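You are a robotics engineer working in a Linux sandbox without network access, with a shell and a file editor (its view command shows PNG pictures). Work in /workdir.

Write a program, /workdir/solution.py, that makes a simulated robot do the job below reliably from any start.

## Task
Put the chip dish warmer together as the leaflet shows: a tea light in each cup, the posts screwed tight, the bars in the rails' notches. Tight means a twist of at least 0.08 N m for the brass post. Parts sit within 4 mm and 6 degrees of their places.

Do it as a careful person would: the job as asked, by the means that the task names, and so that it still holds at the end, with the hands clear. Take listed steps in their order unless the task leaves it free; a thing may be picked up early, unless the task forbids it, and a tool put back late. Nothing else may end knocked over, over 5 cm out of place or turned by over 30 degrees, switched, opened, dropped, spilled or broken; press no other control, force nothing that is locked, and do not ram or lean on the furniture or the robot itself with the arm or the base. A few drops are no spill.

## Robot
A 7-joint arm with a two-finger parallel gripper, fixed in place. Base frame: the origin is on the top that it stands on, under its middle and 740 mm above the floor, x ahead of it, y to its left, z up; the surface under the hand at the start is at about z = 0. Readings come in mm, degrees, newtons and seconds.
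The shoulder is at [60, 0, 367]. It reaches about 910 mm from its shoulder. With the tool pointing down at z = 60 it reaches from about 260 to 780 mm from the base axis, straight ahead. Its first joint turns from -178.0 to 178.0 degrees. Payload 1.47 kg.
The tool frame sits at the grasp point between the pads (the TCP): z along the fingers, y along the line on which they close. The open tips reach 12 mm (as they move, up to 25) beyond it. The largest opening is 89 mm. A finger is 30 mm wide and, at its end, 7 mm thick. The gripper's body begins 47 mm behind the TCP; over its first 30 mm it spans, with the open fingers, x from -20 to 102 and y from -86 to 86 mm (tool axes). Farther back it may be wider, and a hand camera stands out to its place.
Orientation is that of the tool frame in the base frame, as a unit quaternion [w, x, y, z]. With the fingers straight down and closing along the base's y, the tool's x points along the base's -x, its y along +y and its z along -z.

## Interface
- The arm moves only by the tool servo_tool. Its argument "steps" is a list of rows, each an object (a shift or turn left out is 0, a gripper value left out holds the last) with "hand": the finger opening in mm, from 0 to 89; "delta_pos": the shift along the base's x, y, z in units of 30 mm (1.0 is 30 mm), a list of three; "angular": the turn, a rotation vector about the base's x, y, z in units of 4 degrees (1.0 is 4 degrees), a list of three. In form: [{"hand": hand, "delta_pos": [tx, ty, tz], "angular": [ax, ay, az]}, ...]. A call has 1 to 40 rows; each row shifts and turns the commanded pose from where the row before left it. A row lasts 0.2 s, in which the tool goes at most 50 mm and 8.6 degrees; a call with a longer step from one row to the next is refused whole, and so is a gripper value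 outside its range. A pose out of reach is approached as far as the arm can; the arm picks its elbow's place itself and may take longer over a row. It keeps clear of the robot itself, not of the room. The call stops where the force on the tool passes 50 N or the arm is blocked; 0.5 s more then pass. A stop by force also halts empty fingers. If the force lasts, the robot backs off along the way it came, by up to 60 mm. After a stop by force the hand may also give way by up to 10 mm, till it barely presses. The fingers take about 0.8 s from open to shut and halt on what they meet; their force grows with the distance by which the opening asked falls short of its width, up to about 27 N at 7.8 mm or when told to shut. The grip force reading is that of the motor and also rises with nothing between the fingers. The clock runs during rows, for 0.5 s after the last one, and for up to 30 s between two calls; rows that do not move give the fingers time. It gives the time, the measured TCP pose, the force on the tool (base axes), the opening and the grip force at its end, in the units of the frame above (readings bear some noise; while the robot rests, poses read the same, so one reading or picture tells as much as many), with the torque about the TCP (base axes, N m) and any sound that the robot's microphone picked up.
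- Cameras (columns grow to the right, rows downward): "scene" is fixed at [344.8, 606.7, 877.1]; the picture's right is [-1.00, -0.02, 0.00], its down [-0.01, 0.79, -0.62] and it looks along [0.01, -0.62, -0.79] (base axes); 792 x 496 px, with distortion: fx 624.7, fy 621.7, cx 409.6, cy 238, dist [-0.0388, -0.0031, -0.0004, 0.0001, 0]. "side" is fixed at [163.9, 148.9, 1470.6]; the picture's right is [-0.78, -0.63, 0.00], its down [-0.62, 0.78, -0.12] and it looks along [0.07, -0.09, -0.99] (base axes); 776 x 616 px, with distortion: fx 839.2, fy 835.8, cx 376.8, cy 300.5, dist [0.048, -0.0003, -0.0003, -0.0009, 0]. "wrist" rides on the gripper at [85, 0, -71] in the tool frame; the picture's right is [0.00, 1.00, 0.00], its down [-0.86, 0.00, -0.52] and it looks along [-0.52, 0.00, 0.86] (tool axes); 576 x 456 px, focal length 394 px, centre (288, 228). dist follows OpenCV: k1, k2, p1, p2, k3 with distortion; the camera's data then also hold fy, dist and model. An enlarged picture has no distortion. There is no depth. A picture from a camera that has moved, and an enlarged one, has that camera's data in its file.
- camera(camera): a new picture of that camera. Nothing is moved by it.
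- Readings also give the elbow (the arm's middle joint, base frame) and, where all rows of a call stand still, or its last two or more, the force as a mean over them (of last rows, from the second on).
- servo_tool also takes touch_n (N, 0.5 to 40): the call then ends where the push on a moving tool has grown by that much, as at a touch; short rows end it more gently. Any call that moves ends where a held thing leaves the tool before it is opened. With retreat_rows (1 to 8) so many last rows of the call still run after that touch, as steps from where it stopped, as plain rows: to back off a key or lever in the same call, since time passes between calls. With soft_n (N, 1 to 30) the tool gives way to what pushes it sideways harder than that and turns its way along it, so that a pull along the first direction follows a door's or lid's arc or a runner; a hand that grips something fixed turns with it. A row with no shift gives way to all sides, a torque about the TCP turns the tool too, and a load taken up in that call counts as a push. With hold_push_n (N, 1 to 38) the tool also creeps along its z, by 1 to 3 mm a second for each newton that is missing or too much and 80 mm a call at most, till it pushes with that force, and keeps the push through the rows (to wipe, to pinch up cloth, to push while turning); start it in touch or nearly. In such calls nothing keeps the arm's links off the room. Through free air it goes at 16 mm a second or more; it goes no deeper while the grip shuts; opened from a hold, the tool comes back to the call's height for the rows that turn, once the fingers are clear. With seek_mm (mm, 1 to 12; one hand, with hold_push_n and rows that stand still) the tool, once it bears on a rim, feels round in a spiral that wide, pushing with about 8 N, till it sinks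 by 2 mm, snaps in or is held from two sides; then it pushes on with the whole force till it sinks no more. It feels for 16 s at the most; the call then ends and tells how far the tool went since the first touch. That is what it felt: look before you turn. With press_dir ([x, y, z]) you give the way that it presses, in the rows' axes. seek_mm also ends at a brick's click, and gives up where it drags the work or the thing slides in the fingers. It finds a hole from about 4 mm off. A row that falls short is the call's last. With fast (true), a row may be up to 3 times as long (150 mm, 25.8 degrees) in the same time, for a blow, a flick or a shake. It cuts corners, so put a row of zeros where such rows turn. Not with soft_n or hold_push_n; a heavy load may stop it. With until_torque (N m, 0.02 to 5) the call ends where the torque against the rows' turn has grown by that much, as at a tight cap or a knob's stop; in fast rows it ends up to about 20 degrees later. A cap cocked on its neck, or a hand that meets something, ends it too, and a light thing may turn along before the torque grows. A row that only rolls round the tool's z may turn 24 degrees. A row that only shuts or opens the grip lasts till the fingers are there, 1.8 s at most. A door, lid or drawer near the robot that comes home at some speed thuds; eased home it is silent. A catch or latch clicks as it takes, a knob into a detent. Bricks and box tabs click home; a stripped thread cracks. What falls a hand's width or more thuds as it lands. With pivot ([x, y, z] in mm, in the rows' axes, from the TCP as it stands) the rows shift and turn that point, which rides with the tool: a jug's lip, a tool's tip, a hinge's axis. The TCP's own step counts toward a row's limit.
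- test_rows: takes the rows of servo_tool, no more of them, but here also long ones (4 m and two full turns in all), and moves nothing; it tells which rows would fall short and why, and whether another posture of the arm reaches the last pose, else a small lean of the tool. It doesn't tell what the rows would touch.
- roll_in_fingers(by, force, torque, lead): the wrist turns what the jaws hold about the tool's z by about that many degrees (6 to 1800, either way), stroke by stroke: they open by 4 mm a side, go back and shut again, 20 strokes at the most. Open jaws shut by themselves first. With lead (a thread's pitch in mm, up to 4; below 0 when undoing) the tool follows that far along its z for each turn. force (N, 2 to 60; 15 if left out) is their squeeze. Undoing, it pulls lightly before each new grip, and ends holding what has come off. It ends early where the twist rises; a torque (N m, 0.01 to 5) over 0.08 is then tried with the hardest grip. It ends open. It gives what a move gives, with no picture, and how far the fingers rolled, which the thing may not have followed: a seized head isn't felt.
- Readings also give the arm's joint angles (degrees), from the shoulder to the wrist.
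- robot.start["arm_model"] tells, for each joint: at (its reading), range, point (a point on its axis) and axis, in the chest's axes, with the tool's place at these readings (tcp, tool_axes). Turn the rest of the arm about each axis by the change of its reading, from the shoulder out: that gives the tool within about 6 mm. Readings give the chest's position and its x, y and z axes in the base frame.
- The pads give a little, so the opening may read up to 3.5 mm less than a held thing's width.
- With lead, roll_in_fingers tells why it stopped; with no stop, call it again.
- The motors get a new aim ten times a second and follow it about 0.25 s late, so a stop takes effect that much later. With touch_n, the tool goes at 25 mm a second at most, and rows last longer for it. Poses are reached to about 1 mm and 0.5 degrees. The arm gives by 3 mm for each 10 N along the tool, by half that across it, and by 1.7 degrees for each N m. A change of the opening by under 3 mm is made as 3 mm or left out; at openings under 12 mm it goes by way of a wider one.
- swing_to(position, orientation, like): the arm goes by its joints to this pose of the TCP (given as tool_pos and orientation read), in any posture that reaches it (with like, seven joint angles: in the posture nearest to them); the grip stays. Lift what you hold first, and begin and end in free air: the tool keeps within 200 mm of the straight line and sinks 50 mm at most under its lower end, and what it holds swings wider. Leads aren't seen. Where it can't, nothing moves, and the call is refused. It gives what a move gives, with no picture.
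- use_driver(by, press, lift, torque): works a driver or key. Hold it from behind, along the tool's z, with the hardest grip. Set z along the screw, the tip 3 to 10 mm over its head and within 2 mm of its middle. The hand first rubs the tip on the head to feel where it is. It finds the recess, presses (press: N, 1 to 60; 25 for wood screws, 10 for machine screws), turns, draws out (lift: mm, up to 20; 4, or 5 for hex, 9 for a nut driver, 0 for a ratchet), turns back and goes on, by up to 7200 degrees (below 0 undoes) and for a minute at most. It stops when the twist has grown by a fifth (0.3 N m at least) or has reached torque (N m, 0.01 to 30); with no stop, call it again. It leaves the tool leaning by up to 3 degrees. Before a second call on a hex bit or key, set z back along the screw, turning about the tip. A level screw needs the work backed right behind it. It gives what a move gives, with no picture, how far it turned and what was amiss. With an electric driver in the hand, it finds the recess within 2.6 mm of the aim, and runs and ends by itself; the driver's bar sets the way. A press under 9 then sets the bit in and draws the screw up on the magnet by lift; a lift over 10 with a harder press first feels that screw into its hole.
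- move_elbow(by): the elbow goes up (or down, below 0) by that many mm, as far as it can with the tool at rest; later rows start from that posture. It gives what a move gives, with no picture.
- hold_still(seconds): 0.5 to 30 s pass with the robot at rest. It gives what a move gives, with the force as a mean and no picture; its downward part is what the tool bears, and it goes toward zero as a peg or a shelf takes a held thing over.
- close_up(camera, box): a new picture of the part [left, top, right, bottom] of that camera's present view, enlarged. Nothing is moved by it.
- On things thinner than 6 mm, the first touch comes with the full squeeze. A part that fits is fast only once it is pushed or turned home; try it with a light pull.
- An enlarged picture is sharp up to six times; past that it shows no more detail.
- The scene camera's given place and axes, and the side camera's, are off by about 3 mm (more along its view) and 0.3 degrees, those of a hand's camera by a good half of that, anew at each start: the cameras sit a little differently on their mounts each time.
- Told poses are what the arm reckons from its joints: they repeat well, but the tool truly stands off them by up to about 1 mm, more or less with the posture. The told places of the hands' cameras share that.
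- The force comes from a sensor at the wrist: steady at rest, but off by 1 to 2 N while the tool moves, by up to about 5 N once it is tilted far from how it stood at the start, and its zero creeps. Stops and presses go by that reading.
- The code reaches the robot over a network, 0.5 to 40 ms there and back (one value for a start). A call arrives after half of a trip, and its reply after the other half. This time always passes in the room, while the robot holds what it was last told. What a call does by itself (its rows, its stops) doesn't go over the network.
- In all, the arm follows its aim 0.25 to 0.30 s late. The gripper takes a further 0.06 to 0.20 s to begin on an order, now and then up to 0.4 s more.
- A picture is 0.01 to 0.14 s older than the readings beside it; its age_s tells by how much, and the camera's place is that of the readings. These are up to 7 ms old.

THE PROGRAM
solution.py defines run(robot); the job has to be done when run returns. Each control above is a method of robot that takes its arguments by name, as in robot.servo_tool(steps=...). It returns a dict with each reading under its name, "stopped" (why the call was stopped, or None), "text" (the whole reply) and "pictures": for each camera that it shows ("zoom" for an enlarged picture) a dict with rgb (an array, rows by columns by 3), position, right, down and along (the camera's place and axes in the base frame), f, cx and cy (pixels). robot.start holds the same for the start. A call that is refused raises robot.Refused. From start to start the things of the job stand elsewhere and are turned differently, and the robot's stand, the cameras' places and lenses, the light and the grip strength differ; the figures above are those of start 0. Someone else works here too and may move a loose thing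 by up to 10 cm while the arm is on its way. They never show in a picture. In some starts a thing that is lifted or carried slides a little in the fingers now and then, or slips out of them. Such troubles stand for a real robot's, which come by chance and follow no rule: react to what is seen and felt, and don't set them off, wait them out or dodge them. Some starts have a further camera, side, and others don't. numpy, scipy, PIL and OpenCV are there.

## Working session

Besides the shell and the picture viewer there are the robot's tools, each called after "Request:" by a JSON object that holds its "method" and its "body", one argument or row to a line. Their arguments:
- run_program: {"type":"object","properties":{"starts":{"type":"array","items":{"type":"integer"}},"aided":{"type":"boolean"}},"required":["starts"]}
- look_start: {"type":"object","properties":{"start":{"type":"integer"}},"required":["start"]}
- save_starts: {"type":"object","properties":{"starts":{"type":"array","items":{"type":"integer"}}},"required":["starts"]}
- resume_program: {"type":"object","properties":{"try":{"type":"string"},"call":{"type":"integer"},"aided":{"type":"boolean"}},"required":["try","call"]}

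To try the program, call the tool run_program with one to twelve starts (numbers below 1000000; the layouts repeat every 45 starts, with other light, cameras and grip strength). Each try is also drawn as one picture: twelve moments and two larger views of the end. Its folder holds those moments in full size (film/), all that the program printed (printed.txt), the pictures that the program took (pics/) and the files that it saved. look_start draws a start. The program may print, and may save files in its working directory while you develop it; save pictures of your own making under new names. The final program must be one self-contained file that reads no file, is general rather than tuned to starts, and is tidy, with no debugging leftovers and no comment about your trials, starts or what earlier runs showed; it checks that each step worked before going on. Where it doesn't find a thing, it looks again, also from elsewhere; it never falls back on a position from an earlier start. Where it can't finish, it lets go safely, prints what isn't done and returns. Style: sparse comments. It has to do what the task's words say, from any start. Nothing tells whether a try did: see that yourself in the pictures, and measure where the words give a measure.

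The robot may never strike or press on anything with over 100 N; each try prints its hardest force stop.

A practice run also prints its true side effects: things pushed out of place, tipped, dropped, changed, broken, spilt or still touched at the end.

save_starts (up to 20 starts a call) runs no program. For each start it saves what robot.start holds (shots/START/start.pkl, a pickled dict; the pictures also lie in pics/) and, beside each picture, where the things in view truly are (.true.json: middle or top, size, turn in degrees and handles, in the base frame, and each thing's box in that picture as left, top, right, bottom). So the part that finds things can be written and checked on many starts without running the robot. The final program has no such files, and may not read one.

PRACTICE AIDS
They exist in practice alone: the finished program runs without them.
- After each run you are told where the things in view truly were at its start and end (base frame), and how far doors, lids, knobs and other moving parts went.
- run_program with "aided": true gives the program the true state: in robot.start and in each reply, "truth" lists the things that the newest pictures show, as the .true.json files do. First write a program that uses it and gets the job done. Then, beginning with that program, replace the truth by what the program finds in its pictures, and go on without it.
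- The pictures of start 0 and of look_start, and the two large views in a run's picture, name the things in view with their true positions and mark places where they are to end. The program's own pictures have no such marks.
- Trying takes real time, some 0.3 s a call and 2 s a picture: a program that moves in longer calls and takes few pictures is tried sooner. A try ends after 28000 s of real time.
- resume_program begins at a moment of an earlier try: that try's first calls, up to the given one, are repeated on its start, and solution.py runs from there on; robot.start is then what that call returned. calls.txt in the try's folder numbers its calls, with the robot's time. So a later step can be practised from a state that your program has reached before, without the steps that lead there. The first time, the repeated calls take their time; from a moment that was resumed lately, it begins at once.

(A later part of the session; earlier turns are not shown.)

```bash
cd /workdir && cat src/a_geom.py src/b_shapes.py src/c_parts.py src/d_vision.py
```

```text
"""Puts the chip dish warmer together: cups, tea lights, posts, rails, bars.

Parts are found and measured with the wrist camera by fitting their outlines to the pictures.
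Lengths are in mm and angles in degrees, in the base frame unless said otherwise.
"""
import collections
import contextlib
import copy
import functools
import itertools
import math

import cv2
import numpy as np
from scipy.spatial.transform import Rotation

X, Y, Z = np.eye(3)
TABLE_TOP, BOARD_TOP, PLATE_TOP = 0.0, 10.0, 24.0
SHOULDER = np.array([60.0, 0.0, 367.0])


class Setback(Exception):
    """A step did not work; another go may."""


# ---------------------------------------------------------------- geometry

def first(entry):
    return entry[0]


def unit(v):
    return v / np.maximum(np.linalg.norm(v, axis=-1, keepdims=True), 1e-9)


def wrap(degrees, period=360.0):
    return (degrees + period / 2) % period - period / 2


def turn(axis, degrees=1.0):
    return cv2.Rodrigues(math.radians(degrees) * np.asarray(axis, float))[0]


def turn_vector(R):
    return np.degrees(Rotation.from_matrix(R).as_rotvec())


def angle_between(a, b):
    return math.degrees(math.atan2(np.linalg.norm(np.cross(a, b)), np.dot(a, b)))


def turn_between(a, b):
    return turn(unit(np.cross(a, b)), angle_between(a, b))


def heading(v):
    return math.degrees(math.atan2(v[1], v[0]))


def across(v):
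    return math.hypot(v[0], v[1])


class Pose:
    def __init__(self, p=(0, 0, 0), R=np.eye(3)):
        self.p, self.R = np.array(p, float), np.array(R, float)

    def __mul__(self, other):
        return Pose(self(other.p), self.R @ other.R)

    def __call__(self, points):
        return np.asarray(points, float) @ self.R.T + self.p

    def local(self, points):
        return (np.asarray(points, float) - self.p) @ self.R

    def inv(self):
        return Pose(-self.p @ self.R, self.R.T)

    def shifted(self, by):
        return Pose(self.p + by, self.R)

    def at_height(self, z):
        return Pose((*self.p[:2], z), self.R)

    def turned(self, axis, degrees):
        return Pose(self.p, turn(axis, degrees) @ self.R)

    def near(self, other, mm, degrees):
        return (np.linalg.norm(self.p - other.p) <= mm
                and np.linalg.norm(turn_vector(self.R @ other.R.T)) <= degrees)


def flat(x, y, z, yaw=0.0):
    return Pose((x, y, z), turn(Z, yaw))


def facing(yaw, lean=0.0):
    """The tool pointing down with its camera toward `yaw`; a positive lean raises the camera's side."""
    return turn(Z, yaw) @ turn(X, 180) @ turn(Y, lean)


def yaw_of(R):
    return math.degrees(math.atan2(R[1, 0] + R[0, 1], R[0, 0] - R[1, 1]))


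def tangent(point):
    return unit(np.cross(Z, point - SHOULDER))


def twist_of(tool):
    """How far the camera is turned from pointing away from the robot."""
    return wrap(yaw_of(tool.R) - heading(tool.p - SHOULDER))


# ---------------------------------------------------------------- shapes

def circle(radius, z, x=0.0, y=0.0, n=32):
    a = np.linspace(0, 2 * np.pi, n, endpoint=False)
    return np.stack([x + radius * np.cos(a), y + radius * np.sin(a), np.full(n, float(z))], 1)


def rectangle(x0, x1, y0, y1, z):
    return np.array([(x0, y0, z), (x1, y0, z), (x1, y1, z), (x0, y1, z)], float)


class Box:
    def __init__(self, x0, x1, y0, y1, z0, z1):
        self.low, self.high = np.array([x0, y0, z0], float), np.array([x1, y1, z1], float)
        self.corners = np.vstack([rectangle(x0, x1, y0, y1, z) for z in (z0, z1)])

    def distance(self, points):
        q = np.maximum(self.low - points, points - self.high).T
        x, y, z = np.maximum(q, 0)
        return np.sqrt(x * x + y * y + z * z) + np.minimum(np.maximum(np.maximum(q[0], q[1]), q[2]), 0)

    def skin(self, step):
        axes = [np.linspace(a, b, int((b - a) / step) + 2) for a, b in zip(self.low, self.high)]
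        grid = np.stack(np.meshgrid(*axes), -1).reshape(-1, 3)
        return grid[self.distance(grid) > -1e-6]


class Cylinder:
    def __init__(self, radius, z0, z1, x=0.0, y=0.0, chamfer=0.0, taper=0.0):
        self.radius, self.z0, self.z1, self.x, self.y = radius, z0, z1, x, y
        rings = [(radius, z0), (radius, z1 - taper)] + [(radius - chamfer, z1)] * (taper > 0)
        self.corners = np.vstack([circle(r, z, x, y) for r, z in rings])

    def distance(self, points):
        side = np.hypot(points[..., 0] - self.x, points[..., 1] - self.y) - self.radius
        end = np.maximum(self.z0 - points[..., 2], points[..., 2] - self.z1)
        return np.hypot(np.maximum(side, 0), np.maximum(end, 0)) + np.minimum(np.maximum(side, end), 0)

    def skin(self, step):
        heights = np.linspace(self.z0, self.z1, int((self.z1 - self.z0) / step) + 2)
        n = max(8, int(2 * np.pi * self.radius / step))
        return np.vstack([circle(self.radius, z, self.x, self.y, n) for z in heights])


class Shape:
    """Convex solids, the hulls that make up the coloured outline, and marks that show from above or from under it.
    Of a hollow shape's marks, the later ones show only through the first."""

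    def __init__(self, name, colour, solids, hulls=None, marks=(), under=(), hollow=False):
        self.name, self.colour, self.solids = name, colour, solids
        self.marks, self.under, self.hollow = marks, under, hollow
        self.hulls = [s.corners for s in solids] if hulls is None else hulls
        self.corners = np.vstack([s.corners for s in solids])
        self.radius = np.linalg.norm(self.corners, axis=1).max()
        self.bounds = Box(*np.stack([self.corners.min(0), self.corners.max(0)], 1).ravel())

    def distance(self, points):
        return np.min([s.distance(points) for s in self.solids], axis=0)

    def skin(self):
        return np.vstack([s.skin(7) for s in self.solids])


NOTCHES = (-75.0, -25.0, 25.0, 75.0)
RINGS = (-60.0, 0.0, 60.0)
STUD_X, STUD_Y, STUD_HEIGHT = 108.0, 56.0, 12.0
STUDS = [(i * STUD_X, j * STUD_Y) for i in (1, -1) for j in (-1, 1)]
TEETH = [(-19.2, 19.2), (-69.2, -30.8), (30.8, 69.2), (-98, -80.8), (80.8, 98)]
GAPS = [(-125, -98), (98, 125)] + [(x - 5.8, x + 5.8) for x in NOTCHES]

CUP = Shape("cup", "red", [Cylinder(23, -7, 7)], marks=[circle(20, 5.6), circle(19.9, -3.2)], hollow=True)
LIGHT = Shape("tea light", "pale", [Cylinder(19, -9.5, 9.5)], hulls=[circle(18.9, 9.5)])
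BARREL = Shape("barrel", "brass", [Cylinder(10.8, -32.5, 17.5)])
PIN = Shape("pin", "brass", [Cylinder(4.3, 17.5, 32.5, chamfer=1.9, taper=4)])
POST = Shape("post", "brass", BARREL.solids + PIN.solids,
             marks=[circle(10.8, 17.5), PIN.corners], under=[circle(10.8, -32.5), circle(3.3, -32.5)])
END_FOR_END = Pose((0, 0, -15), turn(X, 180))
RAIL = Shape("rail", "pale", [Box(a, b, -11, 11, -8, 8) for a, b in TEETH] + [Box(-125, 125, -11, 11, -8, 0)],
             hulls=[rectangle(a + 1.3, b - 1.3, -11, 11, 8) for a, b in TEETH]
             + [rectangle(a, b, -11, 11, 0) for a, b in GAPS],
             marks=[circle(5, 0, x) for x in (-STUD_X, STUD_X)])
BAR = Shape("bar", "dark", [Box(-69, 69, -4.9, 4.9, -7.7, 7.7)]
            + [Box(x - 3.9, x + 3.9, -8.9, 8.9, -7.7, 7.7) for x in (-73, 73)])
RAIL_SEATS = [flat(0, y, 58) for y in (-STUD_Y, STUD_Y)]
BOTH_RAILS = Shape("rails", "pale", RAIL.solids, hulls=[seat(hull) for seat in RAIL_SEATS for hull in RAIL.hulls],
                   marks=[seat(mark) for seat in RAIL_SEATS for mark in RAIL.marks])
STUD = Shape("stud", "pale", [Cylinder(2.9, 0, STUD_HEIGHT, chamfer=0.9, taper=1.8)], marks=[circle(2, STUD_HEIGHT)])
PLATE = Shape("plate", "dark",
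              [Box(-125, 125, -75, 75, -14, 0)] + [Cylinder(3, 0, STUD_HEIGHT, x, y) for x, y in STUDS],
              hulls=[Box(-125, 125, -75, 75, -11, 0).corners], marks=[STUD.corners + (x, y, 0) for x, y in STUDS])
PLATE_FACE = Shape("plate", "dark", PLATE.solids, hulls=[rectangle(-125.1, 125.1, -75.1, 75.1, -1.2)], marks=PLATE.marks)

WARMER = Shape("warmer", None, [Box(-125, 125, -75, 75, -14, 74)])

# The board and what stands behind it are given in the frame of the plate as it is first seen.
BOARD = Shape("board", "wood", [Box(-400, 400, -170, 130, -BOARD_TOP, 0)])
LEAFLET = Shape("leaflet", None, [Box(-212, 212, -8, 0, 0, 305)])
LEAFLET_PLACE = Pose((0, -193, -BOARD_TOP), turn(X, 30))
WALL = Shape("wall", None, [Box(-2000, 2000, -500, -400, -50, 1500)])
STAND = Shape("stand", None, [Box(-130, 135, -130, 205, 70, 95), Cylinder(116, 0, 70),
                              Cylinder(64, 95, 110, 60), Cylinder(55, 95, 300, 60)])


def tip_depth(width):
    """How far the finger tips reach beyond the TCP; the fingers swing on 55 mm links."""
    return math.sqrt(55.0 ** 2 - (width / 2 - 9) ** 2) - 30.1


def mirrored(x, y0, y1, z0, z1):
    return [Box(-x, x, y0, y1, z0, z1), Box(-x, x, -y1, -y0, z0, z1)]


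@functools.lru_cache(None)
def fingers(width):
    """Each has a blade, a rib behind that, and a pivot."""
    y, tip = width / 2, tip_depth(width)
    return Shape("fingers", None, mirrored(15.5, y, y + 8, tip - 41, tip) + mirrored(8, y + 8, y + 14.5, tip - 41, tip - 7)
                 + mirrored(15, y + 3, y + 23, tip - 54, tip - 41))


@functools.lru_cache(None)
def hand_skin(width):
    """Points on the hand and the wrist, each with the room that it needs."""
    knuckle = 54 + 0.36 * width
    body = (mirrored(14, 30, knuckle, -78, -38) + mirrored(12, width / 2 + 10, knuckle - 12, -40, -28)
            + [Box(-24, 24, -50, 50, -77, -47), Box(-38, 38, -50, 50, -150, -77), Box(-65, -20, -18, 18, -135, -77),
               Box(66, 104, -16, 16, -102, -56), Cylinder(55, -300, -150)])
    near, far = fingers(width).skin, np.vstack([s.skin(18) for s in body])
    return np.vstack([near, far]), np.repeat([1.0, 7.0], [len(near), len(far)])


# The open fingers as the wrist camera sees them; they tell how that camera sits on its mount.
OPEN_TIPS = Shape("finger tips", "dark", [Box(-15, 15, -52, 52, -30, 12)], hulls=[
    np.array([(i * x, side * y, z) for x, y, tip in ((13.5, 44.1, 9.95), (14.5, 46.8, 11.3), (14.5, 52.4, 11.3))
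              for i in (-1, 1) for z in (-30, tip)]) for side in (-1, 1)])


# ---------------------------------------------------------------- vision

def ramp(value, low, high):
    return np.clip((value - low) / (high - low), 0, 1)


def cross2(a, b):
    return a[..., 0] * b[..., 1] - a[..., 1] * b[..., 0]


def sample(image, uv):
    uv = np.asarray(uv, np.float32)
    return cv2.remap(image, uv[..., 0], uv[..., 1], cv2.INTER_LINEAR, borderMode=cv2.BORDER_REPLICATE)


def stencil(size, outlines):
    mask = np.zeros(size, np.uint8)
    for uv in outlines:
        hull = cv2.convexHull(np.round(np.clip(uv, -9000, 9000) * 16).astype(np.int32))
        cv2.fillConvexPoly(mask, hull, 1, shift=4)
    return mask


def grown(mask, by):
    return cv2.dilate(mask, cv2.getStructuringElement(cv2.MORPH_ELLIPSE, (2 * by + 1, 2 * by + 1)))


def closed(mask, size):
    return cv2.morphologyEx(mask, cv2.MORPH_CLOSE, np.ones((size, size), np.uint8))


def camera_of(picture):
    axes = np.column_stack([picture[k] for k in ("right", "down", "along")])
    return Pose(picture["position"], Rotation.from_matrix(axes).as_matrix())


def neutral(a, b):
    return ramp(a, 0.15, 0.08) * ramp(b - a, 0.22, 0.14)


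def brass(light, a, b):
    """Yellow, and the highlights that it encloses."""
    yellow = ramp(b - 0.3 * a, 0.42, 0.65)
    return closed(np.maximum(yellow, closed(yellow, 25) * ramp(light + b - a, 5.2, 5.35)), 5)


# Each takes a pixel's log brightness, log red/green and log green/blue, and gives 0 to 1.
COLOURS = {
    "red": lambda light, a, b: ramp(a - b, 0.05, 0.25) * ramp(a, 0.15, 0.3),
    "brass": brass,
    "pale": lambda light, a, b: neutral(a, b) * ramp(light, 4.1, 4.5),
    "dark": lambda light, a, b: np.maximum(neutral(a, b) * ramp(light, 5.2, 4.9),
                                           ramp(light + 1.5 * b, 4.25, 3.95) * ramp(a, -0.12, -0.04)),
    "wood": lambda light, a, b: ramp(a, 0.05, 0.15) * ramp(b, 0.08, 0.2),
}


class View:
    """One picture with its camera; `open` marks the pixels that nothing known hides."""

    def __init__(self, picture, camera, cast=(0.08, 0.11)):
        self.camera = camera
        self.focal = np.array([picture["f"], picture.get("fy", picture["f"])], float)
        self.centre = np.array([picture["cx"], picture["cy"]], float) - 0.5
        self.dist = picture.get("dist")
        self.rgb = cv2.GaussianBlur(picture["rgb"].astype(np.float32), (0, 0), 0.8)
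        logs = np.log(self.rgb + 6)
        self.tone = np.dstack([logs.mean(2), logs[..., 0] - logs[..., 1] - cast[0],
                               logs[..., 1] - logs[..., 2] - cast[1]]).astype(np.float32)
        self.open = np.zeros(logs.shape[:2], np.float32)
        self.open[2:-2, 2:-2] = 1
        self.colours = {}

    def project(self, points):
        c = self.camera.local(points)
        xy = c[..., :2] / np.maximum(c[..., 2:], 5.0)
        if self.dist is not None:
            r2 = np.minimum((xy ** 2).sum(-1, keepdims=True), 1.5)
            xy = xy * (1 + r2 * (self.dist[0] + r2 * self.dist[1]))
        return xy * self.focal + self.centre

    def without(self, placed, margin=2):
        """The same view with these (shape, pose) pairs blanked out."""
        outlines = []
        for shape, pose in placed:
            for solid in shape.solids:
                points = pose(solid.corners)
                if self.camera.local(points)[:, 2].min() < 20:
                    points = pose(solid.skin(max(10, shape.radius / 15)))
                    points = points[self.camera.local(points)[:, 2] > 20]
                if len(points):
                    outlines.append(self.project(points))
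        view = copy.copy(self)
        view.open = self.open * (1 - grown(stencil(self.open.shape, outlines), margin))
        return view

    def sees(self, points):
        return sample(self.open, self.project(points)[None])[0] > 0.99

    def colour(self, name):
        if name not in self.colours:
            self.colours[name] = COLOURS[name](*np.moveaxis(self.tone, 2, 0)).astype(np.float32)
        return self.colours[name]

    def at_height(self, point, z):
        """The point at height z that shows in the same place."""
        ray = point - self.camera.p
        return self.camera.p + ray * (z - self.camera.p[2]) / ray[2]


def outside(points, loop):
    return (cross2(np.roll(loop, -1, 0) - loop, points[:, None] - loop) < 0).any(1)


def outline(shape, pose, view):
    """Points on the visible edges, their outward normals in the picture and which lie on the silhouette."""
    eye = pose.local(view.camera.p)[2]
    marks = [m for m in shape.marks if eye > m[0, 2]] + [m for m in shape.under if eye < m[0, 2]]
    loops = []
    for corners in shape.hulls + marks:
        points = pose(corners)
        uv = view.project(points)
        order = cv2.convexHull(uv.astype(np.float32), returnPoints=False).ravel()
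        loops.append((points[order], uv[order]))
    found = []
    for i, (points, uv) in enumerate(loops):
        side = np.roll(uv, -1, 0) - uv
        along = np.roll(points, -1, 0) - points
        ends = np.concatenate([[0], np.cumsum(np.linalg.norm(along, axis=1))])
        step = np.clip(ends[-1] / 70, 0.8, 3)
        at = np.arange(step / 2, max(ends[-1], step), step)
        k = np.minimum(np.searchsorted(ends, at, side="right"), len(points)) - 1
        spots = points[k] + unit(along[k]) * (at - ends[k])[:, None]
        normals = unit(side[k])[:, ::-1] * [1, -1]
        keep = view.sees(spots)
        if i < len(shape.hulls):
            beyond = view.project(spots) + normals
            low, high = beyond.min(0), beyond.max(0)
            for j, (_, other) in enumerate(loops[:len(shape.hulls)]):
                if j != i and (other.min(0) < high).all() and (other.max(0) > low).all():
                    keep &= outside(beyond, other)
        elif shape.hollow and i > len(shape.hulls):
            keep &= ~outside(view.project(spots) + 2 * normals, loops[len(shape.hulls)][1])
        found.append((spots[keep], normals[keep], np.full(keep.sum(), i < len(shape.hulls))))
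    return [np.concatenate(column) for column in zip(*found)]


def edge_offsets(shape, pose, view, reach):
    """For each outline point: how it moves with the pose, how far off the picture's edge is, and its strength."""
    spots, normals, outer = outline(shape, pose, view)
    if len(spots) == 0:
        return np.zeros((0, 6)), np.zeros(0), np.zeros(0)
    c = view.camera.local(spots)
    scale = view.focal[0] / c[:, 2]
    span = int(np.clip(2 * reach * np.median(scale), 3, 40))
    steps = np.arange(-span - 3, span + 4)
    uv = view.project(spots)[:, None] + normals[:, None] * steps[:, None]
    tone, member, rgb = (sample(image, uv) for image in (view.tone, view.colour(shape.colour), view.rgb))
    jump = np.linalg.norm((tone[:, 4:-2] - tone[:, 2:-4]) * [1.0, 2.0, 1.5], axis=2)
    leaving = np.clip(member[:, :-6] + member[:, 1:-5] - member[:, 5:-1] - member[:, 6:], 0, 2) / 2
    strength = jump / (jump + 0.2) * np.where(outer[:, None], 0.3 + 0.7 * leaving, 0.6)
    strength *= sample(view.open, uv[:, 3:-3])
    steps = steps[3:-3]
    width = np.maximum(reach * scale, 1.2)[:, None]
    k = np.clip((strength * np.exp(-0.5 * (steps / width) ** 2)).argmax(1), 1, len(steps) - 2)
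    rows = np.arange(len(k))
    weight = strength[rows, k]
    slope = np.linalg.norm(rgb[:, 4:-2] - rgb[:, 2:-4], axis=2)
    k = np.clip(k + np.argmax([slope[rows, k + d] for d in (-1, 0, 1)], axis=0) - 1, 1, len(steps) - 2)
    before, peak, after = (slope[rows, k + d] for d in (-1, 0, 1))
    fine = np.clip((after - before) / np.maximum(2 * (2 * peak - before - after), 1e-6), -0.5, 0.5)
    push = np.column_stack([normals, -(normals * c[:, :2]).sum(1) / c[:, 2]]) @ view.camera.R.T
    return np.hstack([push, np.radians(np.cross(spots - pose.p, push))]), (steps[k] + fine) / scale, weight


def fit(shape, start, views, slack, frame=np.eye(3), reach=4.0):
    """Pulls the shape's outline onto the edges in the views. `slack` says how far the pose may stray
    from `start` along and about the axes of `frame`. Returns a score from 0 to 1 and the pose."""
    axes = np.kron(np.eye(2), frame)
    prior = axes @ np.diag(1 / np.array(slack, float) ** 2) @ axes.T
    pose = start
    for width in np.geomspace(reach, 0.5, 7):
        J, offset, strength = map(np.concatenate, zip(*[edge_offsets(shape, pose, v, width) for v in views]))
        if len(offset) < 12:
            return 0.0, start
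        strayed = np.concatenate([pose.p - start.p, turn_vector(pose.R @ start.R.T)])
        step = np.zeros(6)
        for spread in (width, width / 2, width / 3):
            weight = strength / (1 + ((offset - J @ step) / max(spread, 0.35)) ** 2) ** 2 / max(width, 1.0) ** 2
            step = np.linalg.solve(J.T * weight @ J + prior, J.T * weight @ offset - prior @ strayed)
        pose = Pose(pose.p + step[:3], turn(step[3:]) @ pose.R)
    return float(np.mean(strength * np.exp(-0.5 * ((offset - J @ step) / 0.7) ** 2))), pose


def best_fit(shape, starts, views, slack, **options):
    return max((fit(shape, start, views, slack, **options) for start in starts), key=lambda found: found[0])


def filled(shape, pose, views):
    """The share of the silhouette that has the shape's colour, and the largest share of it in one view."""
    hits = seen = share = 0.0
    for view in views:
        outlines = [view.project(pose(h)) for h in shape.hulls]
        area = stencil(view.open.shape, outlines) * view.open
        hits, seen = hits + (area * view.colour(shape.colour)).sum(), seen + area.sum()
        share = max(share, view.sees(pose(shape.skin)).mean())
    return hits / max(seen, 1.0), share


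def blotches(view, colour, footprint, yaws, frame, extent, count, around=None):
    """Level poses in `frame` at which a patch of this colour has the footprint's outline."""
    cell = 2.0
    u, v = np.meshgrid(np.arange(*extent[:2], cell), np.arange(*extent[2:], cell))
    uv = view.project(frame(np.dstack([u, v, 0 * u])))
    known = sample(view.open, uv)
    if known.sum() < 100:
        return []
    left, top, width, height = cv2.boundingRect((known > 0).astype(np.uint8))
    u, v, uv, known = (a[top:top + height, left:left + width] for a in (u, v, uv, known))
    inner = sample(view.colour(colour), uv)
    outer = 1 - inner if around is None else sample(view.colour(around), uv)
    inner, outer = (a * known + 0.5 * (1 - known) for a in (inner, outer))
    half = int(max(np.linalg.norm(f[:, :2], axis=1).max() for f in footprint) / cell) + 9
    best, best_yaw = np.zeros_like(inner), np.zeros_like(inner)
    for yaw in yaws:
        inside = stencil((2 * half + 1,) * 2, [flat(0, 0, 0, yaw)(f)[:, :2] / cell + half for f in footprint])
        rim = grown(inside, 7) - grown(inside, 3)
        means = [cv2.filter2D(image - 0.5, -1, (k / k.sum()).astype(np.float32), borderType=cv2.BORDER_CONSTANT) + 0.5
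                 for image, k in ((inner, inside), (outer, rim))]
        score = means[0] * means[1]
        best_yaw[score > best] = yaw
        best = np.maximum(best, score)
    found = []
    while len(found) < count and best.max() > 0.3:
        k = np.unravel_index(best.argmax(), best.shape)
        spot = flat(u[k], v[k], 0, best_yaw[k])
        found.append(frame * spot)
        cv2.circle(best, (int(k[1]), int(k[0])), 6, 0, -1)
        best *= 1 - grown(stencil(best.shape, [(spot(f)[:, :2] - (u[0, 0], v[0, 0])) / cell for f in footprint]), 3)
    return found
```

```bash
cd /workdir && cat src/e_room.py src/f_arm.py src/g_find.py
```

```text
# ---------------------------------------------------------------- the room

class Thing:
    """A part; `seat` is its pose on the plate once it is installed."""

    def __init__(self, shape, pose, seat=None):
        self.shape, self.pose, self.seat = shape, pose, seat


class Room:
    def __init__(self, plate):
        self.plate = Thing(PLATE, plate)
        self.board = Pose((*plate.p[:2], BOARD_TOP), plate.R)
        self.things, self.failed_grasps, self.tried_seats = [], [], []

    def move_plate(self, pose):
        self.plate.pose = pose
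        for thing in self.things:
            if thing.seat:
                thing.pose = pose * thing.seat

    def loose(self, shape):
        return [t for t in self.things if t.shape is shape and not t.seat]

    def installed(self, shape):
        return [(t.shape, t.pose) for t in self.things if t.shape is shape and t.seat]

    def placed(self, skip=()):
        return [(t.shape, t.pose) for t in [self.plate] + self.things if t not in skip]

    def fixtures(self):
        return [(STAND, Pose()), (LEAFLET, self.board * LEAFLET_PLACE), (WALL, self.board)]

    def headroom(self, points):
        """From each point to the nearest of the large obstacles."""
        bulk = self.fixtures() + [(WARMER, self.plate.pose), (BOARD, self.board.shifted(30 * Z))]
        return np.min([shape.distance(pose.local(points)) for shape, pose in bulk], axis=0)

    def support(self, point):
        for shape, pose in ((PLATE, self.plate.pose), (BOARD, self.board)):
            if shape.solids[0].distance(pose.local(point) * [1, 1, 0] - Z) < 0:
                return pose.p[2]
        return TABLE_TOP

    def distance(self, points, skip=(), ground=True):
        """From each point to the nearest obstacle, up to 40 mm."""
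        free = np.minimum(points[:, 2] - TABLE_TOP if ground else 40, np.full(len(points), 40.0))
        span = Box(*np.stack([points.min(0), points.max(0)], 1).ravel())
        obstacles = self.placed(skip) + self.fixtures() + [(BOARD, self.board)] * ground
        for gap, (shape, pose) in zip(span.distance(np.array([pose.p for _, pose in obstacles])), obstacles):
            if gap < shape.radius + 40:
                local = pose.local(points)
                close = shape.bounds.distance(local) < free
                if close.any():
                    free[close] = np.minimum(free[close], shape.distance(local[close]))
        return free

    def clearance(self, tools, width, skip=()):
        """The least spare room round the hand at these poses."""
        skin, needed = hand_skin(round(width))
        return (self.distance(np.vstack([t(skin) for t in tools]), skip) - np.tile(needed, len(tools))).min()


def wrist_of(tool):
    return tool((0, 0, -246)) - SHOULDER


def strain(tool):
    """How awkward a pose is for the arm; infinite where it is out of reach."""
    wrist = wrist_of(tool)
    radius, span, twist = across(wrist), np.linalg.norm(wrist), abs(twist_of(tool))
    if radius < 197 or span > 710 or twist > 140 or tool.R[2, 2] > -0.3:
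        return math.inf
    return (max(0, 255 - radius) / 30) ** 2 + (max(0, span - 600) / 40) ** 2 + (twist / 75) ** 2


def arcs(start, goal, height, bulge=0):
    """Paths that go round the robot from start to goal, not under `height` and `bulge` farther out."""
    a, b = start.p - SHOULDER, goal.p - SHOULDER
    sweep = wrap(heading(b) - heading(a))
    spin = sweep + twist_of(goal) - twist_of(start)
    tilt = turn_vector(turn(Z, -spin) @ goal.R @ start.R.T)
    length = math.hypot(math.radians(sweep) * (max(across(a), across(b)) + bulge), across(b) - across(a))
    n = int(max(length / 47, math.hypot(spin, np.linalg.norm(tilt)) / 8)) + 1
    poses = []
    for t in np.linspace(0, 1, n + 1):
        p = turn(Z, heading(a) + t * sweep) @ X * (across(a) + t * (across(b) - across(a)) + bulge) + SHOULDER
        p[2] = max(height, start.p[2] + t * (goal.p[2] - start.p[2]))
        poses.append(Pose(p, turn(Z, t * spin) @ turn(tilt, t) @ start.R))
    top = poses[0].p[2]
    vias = [start.at_height(top)] + [poses[0].at_height(min(top, start.p[2] + bulge / 2))] * (bulge > 0)
    return [[via] + poses + [goal.at_height(poses[-1].p[2]), goal] for via in vias]


def in_steps(start, path, mm, degrees=8.4):
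    poses = []
    for a, b in zip([start] + path, path):
        shift, spin = b.p - a.p, turn_vector(b.R @ a.R.T)
        n = math.ceil(max(np.linalg.norm(shift) / mm, np.linalg.norm(spin) / degrees) - 1e-3)
        poses += [Pose(a.p + shift * k / n, turn(spin, k / n) @ a.R) for k in range(1, n + 1)]
    return poses


# ---------------------------------------------------------------- the arm

MAST = np.array([-100.0, 172.0])
JOINT_ROOM = np.array([25, 18, 25, 0, 25, 45, 18])


def jammed(stopped):
    return bool(stopped) and ("blocked" in stopped or "out of reach" in stopped)


class Linkage:
    """The arm's joints. They follow the tool with the least motion, so that postures can be foreseen.
    All methods work on many postures at once."""

    def __init__(self, start):
        model, chest = start["arm_model"], np.array(start["chest position"])
        self.zero, (self.low, self.high) = np.array(model["at"]), np.transpose(model["range"])
        self.axes, self.points = np.array(model["axis"]), model["point"] + chest
        self.tool = Pose(model["tcp"] + chest, np.transpose(model["tool_axes"]))
        self.stuck = []

    def place(self, joints):
        """The joints' axes and points on them, and the tool's position and axes."""
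        R, p = np.tile(np.eye(3), (len(joints), 1, 1)), np.zeros((len(joints), 3))
        axes, points = [], []
        for axis, point, angles in zip(self.axes, self.points, np.radians(joints - self.zero).T):
            axes.append(R @ axis)
            points.append(R @ point + p)
            R = R @ Rotation.from_rotvec(angles[:, None] * axis).as_matrix()
            p = points[-1] - R @ point
        return np.stack(axes, 1), np.stack(points, 1), R @ self.tool.p + p, R @ self.tool.R

    def toward(self, joints, pose, rounds=2):
        for _ in range(rounds):
            axes, points, p, R = self.place(joints)
            J = np.concatenate([np.cross(axes, p[:, None] - points) / 300, axes], 2)
            error = np.hstack([(pose.p - p) / 300, Rotation.from_matrix(pose.R @ R.transpose(0, 2, 1)).as_rotvec()])
            step = J @ np.linalg.solve(J.transpose(0, 2, 1) @ J + 1e-3 * np.eye(6), error[..., None])
            joints = joints + np.degrees(step[..., 0])
        return joints

    def unease(self, joints, room):
        """Grows near a joint's limit or the camera's mast, as the wrist's motor nears the shoulder's or an obstacle,
        where four joints line up, with the elbow low, and near postures in which the arm has got stuck."""
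        axes, points = self.place(joints)[:2]
        shoulder, wrist = (points[:, [k]] + axes[:, [k]] * [[0], [out]] for k, out in ((1, 62), (5, -48)))
        links = np.concatenate([points[:, 2:4], (points[:, [1, 3]] + points[:, [2, 4]]) / 2], 1)
        to_limit = np.minimum(joints - self.low, self.high - joints)
        lacks = [(JOINT_ROOM - to_limit) / 8, (np.minimum(JOINT_ROOM, 10) - to_limit) / 3,
                 (110 - np.linalg.norm(links[..., :2] - MAST, axis=2).min(1)) / 25,
                 (160 - np.linalg.norm(shoulder[:, None] - wrist[:, :, None], axis=3).min((1, 2))) / 6,
                 (75 - room.headroom(wrist.reshape(-1, 3)).reshape(-1, 2).min(1)) / 6,
                 (32 - np.abs(joints[:, [1, 5]]).max(1)) / 8, (440 - points[:, 3, 2]) / 30]
        lacks += [(25 - np.abs(joints - stuck).max(1)) / 6 for stuck in self.stuck]
        return (np.maximum(np.column_stack(lacks), 0) ** 2).sum(1)

    def forecast(self, joints, start, path, rolling, room):
        """The worst unease on the way. To roll by the last joint alone, the arm has to end well bent."""
        worst = np.zeros(len(joints))
        for pose in in_steps(start, path, 30, 6) or [start]:
            joints = self.toward(joints, pose)
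            worst = np.maximum(worst, self.unease(joints, room))
        return worst + rolling * (np.maximum(46 - np.abs(joints[:, [1, 5]]).max(1), 0) / 5) ** 2

    def postures(self, pose):
        """Postures with the elbow all round for a pose with the tool straight down."""
        way = heading(pose.p - SHOULDER)
        guesses = [[way + a, -25 - a * a / 170, -0.8 * a, 140, -0.6 * a, 62 + a * a / 260, a / 2]
                   for a in range(-100, 101, 10)]
        joints = self.toward(np.array(guesses), pose, 10)
        return wrap(np.vstack([joints, joints * [1, -1, 1, 1, 1, 1, 1] + [180, 0, 180, 0, 0, 0, 0]]))


class Arm:
    """Keeps the measured pose (`tool`) and the commanded one (`aim`), from which rows count."""

    def __init__(self, robot):
        self.robot, self.linkage = robot, Linkage(robot.start)
        self.note(robot.start)
        self.aim = self.tool
        self.mount = self.tool.inv() * camera_of(robot.start["pictures"]["wrist"])

    def note(self, reply):
        w, x, y, z = reply["orientation"]
        self.tool = Pose(reply["tool_pos"], Rotation.from_quat([x, y, z, w]).as_matrix())
        self.width, self.joints = reply["gripper_width"], np.array(reply["joint angles"])
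        self.force, self.torque = np.array(reply["wrist_force"]), np.array(reply["wrist_torque"])
        self.reply = reply

    def rows(self, poses):
        return [{"delta_pos": list((b.p - a.p) / 30), "angular": list(turn_vector(b.R @ a.R.T) / 4)}
                for a, b in zip([self.aim] + poses, poses)]

    def follow(self, path, step=49.0, degrees=8.4, hand=None, wait=0, rest=0, **options):
        """Runs through the poses, with still rows before and after; returns why it stopped short, or None."""
        poses = [self.aim] * wait + (in_steps(self.aim, path, step, degrees) or [self.aim])
        poses += poses[-1:] * rest
        for k in range(0, len(poses), 40):
            part = poses[k:k + 40]
            rows = self.rows(part)
            if hand is not None:
                rows[0]["hand"] = float(hand)
            self.note(self.robot.servo_tool(steps=rows, **options))
            stopped = self.reply["stopped"] or next((key for key in self.reply if "out of reach" in key), None)
            if stopped and "row's line" in stopped:
                way = unit(part[-1].p - self.aim.p)
                self.aim = Pose(part[-1].p + way * (way @ (self.tool.p - part[-1].p)), part[-1].R)
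            else:
                self.aim = self.tool if stopped else part[-1]
            if jammed(stopped):
                self.linkage.stuck = self.linkage.stuck[-3:] + [self.joints]
            if stopped:
                return stopped
        return None

    def move(self, path, **options):
        stopped = self.follow(path, **options)
        if stopped:
            raise Setback(stopped)

    def roll(self, by, at, per_row, **options):
        """Goes to a point close by and rolls there about the tool's axis."""
        start, angles = Pose(at, self.aim.R), np.linspace(0, by, math.ceil(abs(by) / per_row) + 1)
        return self.follow([start * flat(0, 0, 0, angle) for angle in angles], degrees=per_row, **options)

    def align(self, goal, tolerance=0.4):
        """Corrects the aim till the tool is measured to be right over the goal."""
        for _ in range(3):
            error = (goal.p - self.tool.p) * [1, 1, 0]
            if not self.tool.near(Pose(self.tool.p + error, goal.R), tolerance, tolerance):
                self.move([Pose(self.aim.p + error, goal.R @ self.tool.R.T @ self.aim.R)])

    def call(self, control, **arguments):
        """A control that moves the arm by itself; False if it is refused."""
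        try:
            self.note(getattr(self.robot, control)(**arguments))
        except self.robot.Refused:
            return False
        self.aim = self.tool
        return True

    def settle(self):
        """In free air: makes sure that the tool is at the aim."""
        if not self.tool.near(self.aim, 2, 1.2):
            goal, self.aim = self.aim, self.tool
            self.move([goal], rest=2)

    def swing(self, goal, like):
        x, y, z, w = Rotation.from_matrix(goal.R).as_quat()
        return self.call("swing_to", position=list(goal.p), orientation=[w, x, y, z], like=list(like))

    def picture(self):
        return self.robot.camera(camera="wrist")["pictures"]["wrist"], self.tool, self.width

    def view(self, picture, tool, width):
        return View(picture, tool * self.mount).without([(fingers(round(width)), tool), (STAND, Pose())])

    def calibrate(self, pictures):
        """Corrects the camera's place from pictures of the open fingers."""
        views = [View(picture, self.mount) for picture, _, _ in pictures]
        unused = Shape("", None, mirrored(15, 50, 70, -40, -3) + [Box(5, 15, -60, 60, -40, -22)])
        views = [view.without([(unused, Pose())], 0) for view in views]
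        starts = [Pose(p) for p in itertools.product((-1.5, 1.5), repeat=3)]
        score, seen = best_fit(OPEN_TIPS, starts, views, (3, 3, 3, 0.01, 0.01, 0.01), reach=2.5)
        if score > 0.2:
            self.mount = self.mount.shifted(-seen.p)


# ---------------------------------------------------------------- finding things

def find_plate(view, near=None):
    """Rough poses of the plate, with its y axis toward the robot."""
    frame, reach = (near, 260) if near else (flat(300, 0, PLATE_TOP), 600)
    found = blotches(view.without([(STAND, Pose())]), "dark", PLATE.hulls, range(0, 180, 3), frame,
                     (-reach, reach, -reach, reach), 3, around="wood")
    return [p if p.local(SHOULDER)[1] > 0 else p.turned(Z, 180) for p in found]


FOOTPRINTS = {CUP: ([circle(22, 0)], [0]), LIGHT: ([circle(18, 0)], [0]),
              POST: ([rectangle(-24, 24, -10, 10, 0)], range(0, 180, 15)),
              RAIL: ([rectangle(-124, 124, -10, 10, 0)], range(0, 180, 3)),
              BAR: ([rectangle(-76, 76, -6, 6, 0)], range(0, 180, 4))}
ATTITUDES = {CUP: [np.eye(3)], LIGHT: [np.eye(3)], POST: [turn(Y, 90), turn(Y, -90), np.eye(3)],
             RAIL: [np.eye(3)], BAR: [np.eye(3), turn(X, 90)]}
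SHOWING = {LIGHT: 9.5 * Z, POST: -7.5 * Z, RAIL: 5 * Z}
COUNTS = {RAIL: 2, BAR: 4, CUP: 3, POST: 4, LIGHT: 3}
# How far a fit may stray along and about the axes.
LEVEL, TILTED, FREE = (8, 8, 0.5, 0.1, 0.1, 8), (8, 8, 1.5, 4, 4, 8), (3, 3, 3, 6, 6, 6)
SNUG = (0.7, 0.7, 0.7, 0.1, 0.1, 0.1)


def upright(pose):
    return pose.R[2, 2] > 0.75


def resting_poses(shape, spot, view, room):
    """The ways in which the shape may rest so as to show at this spot, each with its slack."""
    middle = SHOWING.get(shape, np.zeros(3))
    local = room.board.local(spot.p) * [1, 1, 0]
    gaps = np.concatenate([local - BOARD.bounds.high, BOARD.bounds.low - local])[[0, 1, 3, 4]]
    outward = room.board.R @ (X, Y, -X, -Y)[gaps.argmax()]
    rests = [(np.eye(3), room.support(spot.p), LEVEL)]
    if abs(gaps.max()) < 32:
        rests = [(np.eye(3), BOARD_TOP, LEVEL), (np.eye(3), TABLE_TOP, LEVEL),
                 (turn(np.cross(Z, outward), 23), BOARD_TOP - 3, TILTED)]
    poses = []
    for attitude, (tilt, ground, slack) in itertools.product(ATTITUDES[shape], rests):
        R = tilt @ spot.R @ attitude
        height = ground - (shape.corners @ attitude[2]).min() + (R @ middle)[2]
        if shape is BAR and R[:, 2] @ outward < -0.5:  # it has tipped off the board, top first
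            R = R @ turn(X, 180)
        poses.append((Pose(view.at_height(spot.p, height) - R @ middle, R), slack))
    return poses


def spot_of(shape, pose):
    """The inverse of `resting_poses`: where the shape shows, with its length along x."""
    length = pose.R[:, 2 if shape is POST else 0]
    return Pose(pose(SHOWING.get(shape, np.zeros(3))), turn(Z, heading(length)))


def likelihood(shape, pose, slack, room):
    """Less than 1 for a pose that isn't level, floats or sinks in."""
    points = pose(shape.skin)
    foot, over_board = points[:, 2].min(), BOARD.distance(room.board.local(points)).min()
    level = max(abs(foot - room.support(spot_of(shape, pose).p)), -over_board)
    tilted = (abs(foot - TABLE_TOP) + abs(over_board)) / 2
    share, misfit = {LEVEL: (1.0, level), TILTED: (0.95, tilted), FREE: (0.88, min(level, tilted))}[slack]
    return share - np.clip(0.04 * (misfit - 1), 0, 0.2)


def pin_score(post, views):
    """How clearly the pin stands out from the barrel."""
    views = [view.without([(BARREL, post)], 1) for view in views]
    return fit(PIN, post, views, SNUG, reach=1.0)[0]


def fit_resting(shape, starts, views, room):
    """The likeliest fit from these starts."""
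    def attempt(start, slack, reach=4.0):
        score, pose = fit(shape, start, views, slack, reach=reach)
        return score * likelihood(shape, pose, slack, room), pose, slack

    best = max((attempt(*start) for start in starts), key=first)
    if shape in (BAR, RAIL, POST):
        length = best[1].R[:, 2 if shape is POST else 0] * shape.radius
        best = max([best] + [attempt(best[1].shifted(k * length), best[2]) for k in (-0.3, -0.15, 0.15, 0.3)], key=first)
    score, pose, slack = max(best, attempt(best[1], FREE, 2.0), key=first)
    if shape is POST and not upright(pose):
        other = attempt(pose * END_FOR_END, slack, 2.0)[1]
        pose = other if pin_score(other, views) > pin_score(pose, views) + 0.1 else pose
    return score, pose


def coloured(shape, score, fill):
    """A clear outline makes up for colour lost to highlights. The rails may mirror the dark hand,
    and shadows may pass for a bar."""
    if shape is BAR:
        return score + fill > 1.12
    return fill > (0.25 if shape is RAIL or score > 0.4 else 0.55)


def plausible(shape, score, pose, views):
    fill, share = filled(shape, pose, views)
    foot = pose(shape.corners)[:, 2].min()
    clear = score > (0.34 if shape in (BAR, RAIL) else 0.2)
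    return clear and coloured(shape, score, fill) and share > 0.4 and foot > -7


def detect(shape, views, room, count, extent=(-540, 540, -230, 340)):
    """Up to so many things of this shape in the views, the clearest first."""
    footprint, yaws = FOOTPRINTS[shape]
    frame = room.board.shifted((19 if shape is LIGHT else 10) * Z)
    spots, fits = [], []
    for view in views:
        for spot in blotches(view, shape.colour, footprint, yaws, frame, extent, count + 1):
            if any(np.linalg.norm(spot.p - done) < 10 for done in spots):
                continue
            useful = [v for v in views if v is view or v.sees(spot(np.vstack(footprint))).any()]
            score, pose = fit_resting(shape, resting_poses(shape, spot, view, room), useful, room)
            if plausible(shape, score, pose, useful):
                fits.append((score, pose, useful))
                spots.append(spot.p)
    found = []
    for score, pose, useful in sorted(fits, key=lambda f: -f[0]):
        if plausible(shape, score, pose, [v.without([(shape, p) for p in found]) for v in useful]):
            found.append(pose)
    return [Thing(shape, pose) for pose in found[:count]]
```

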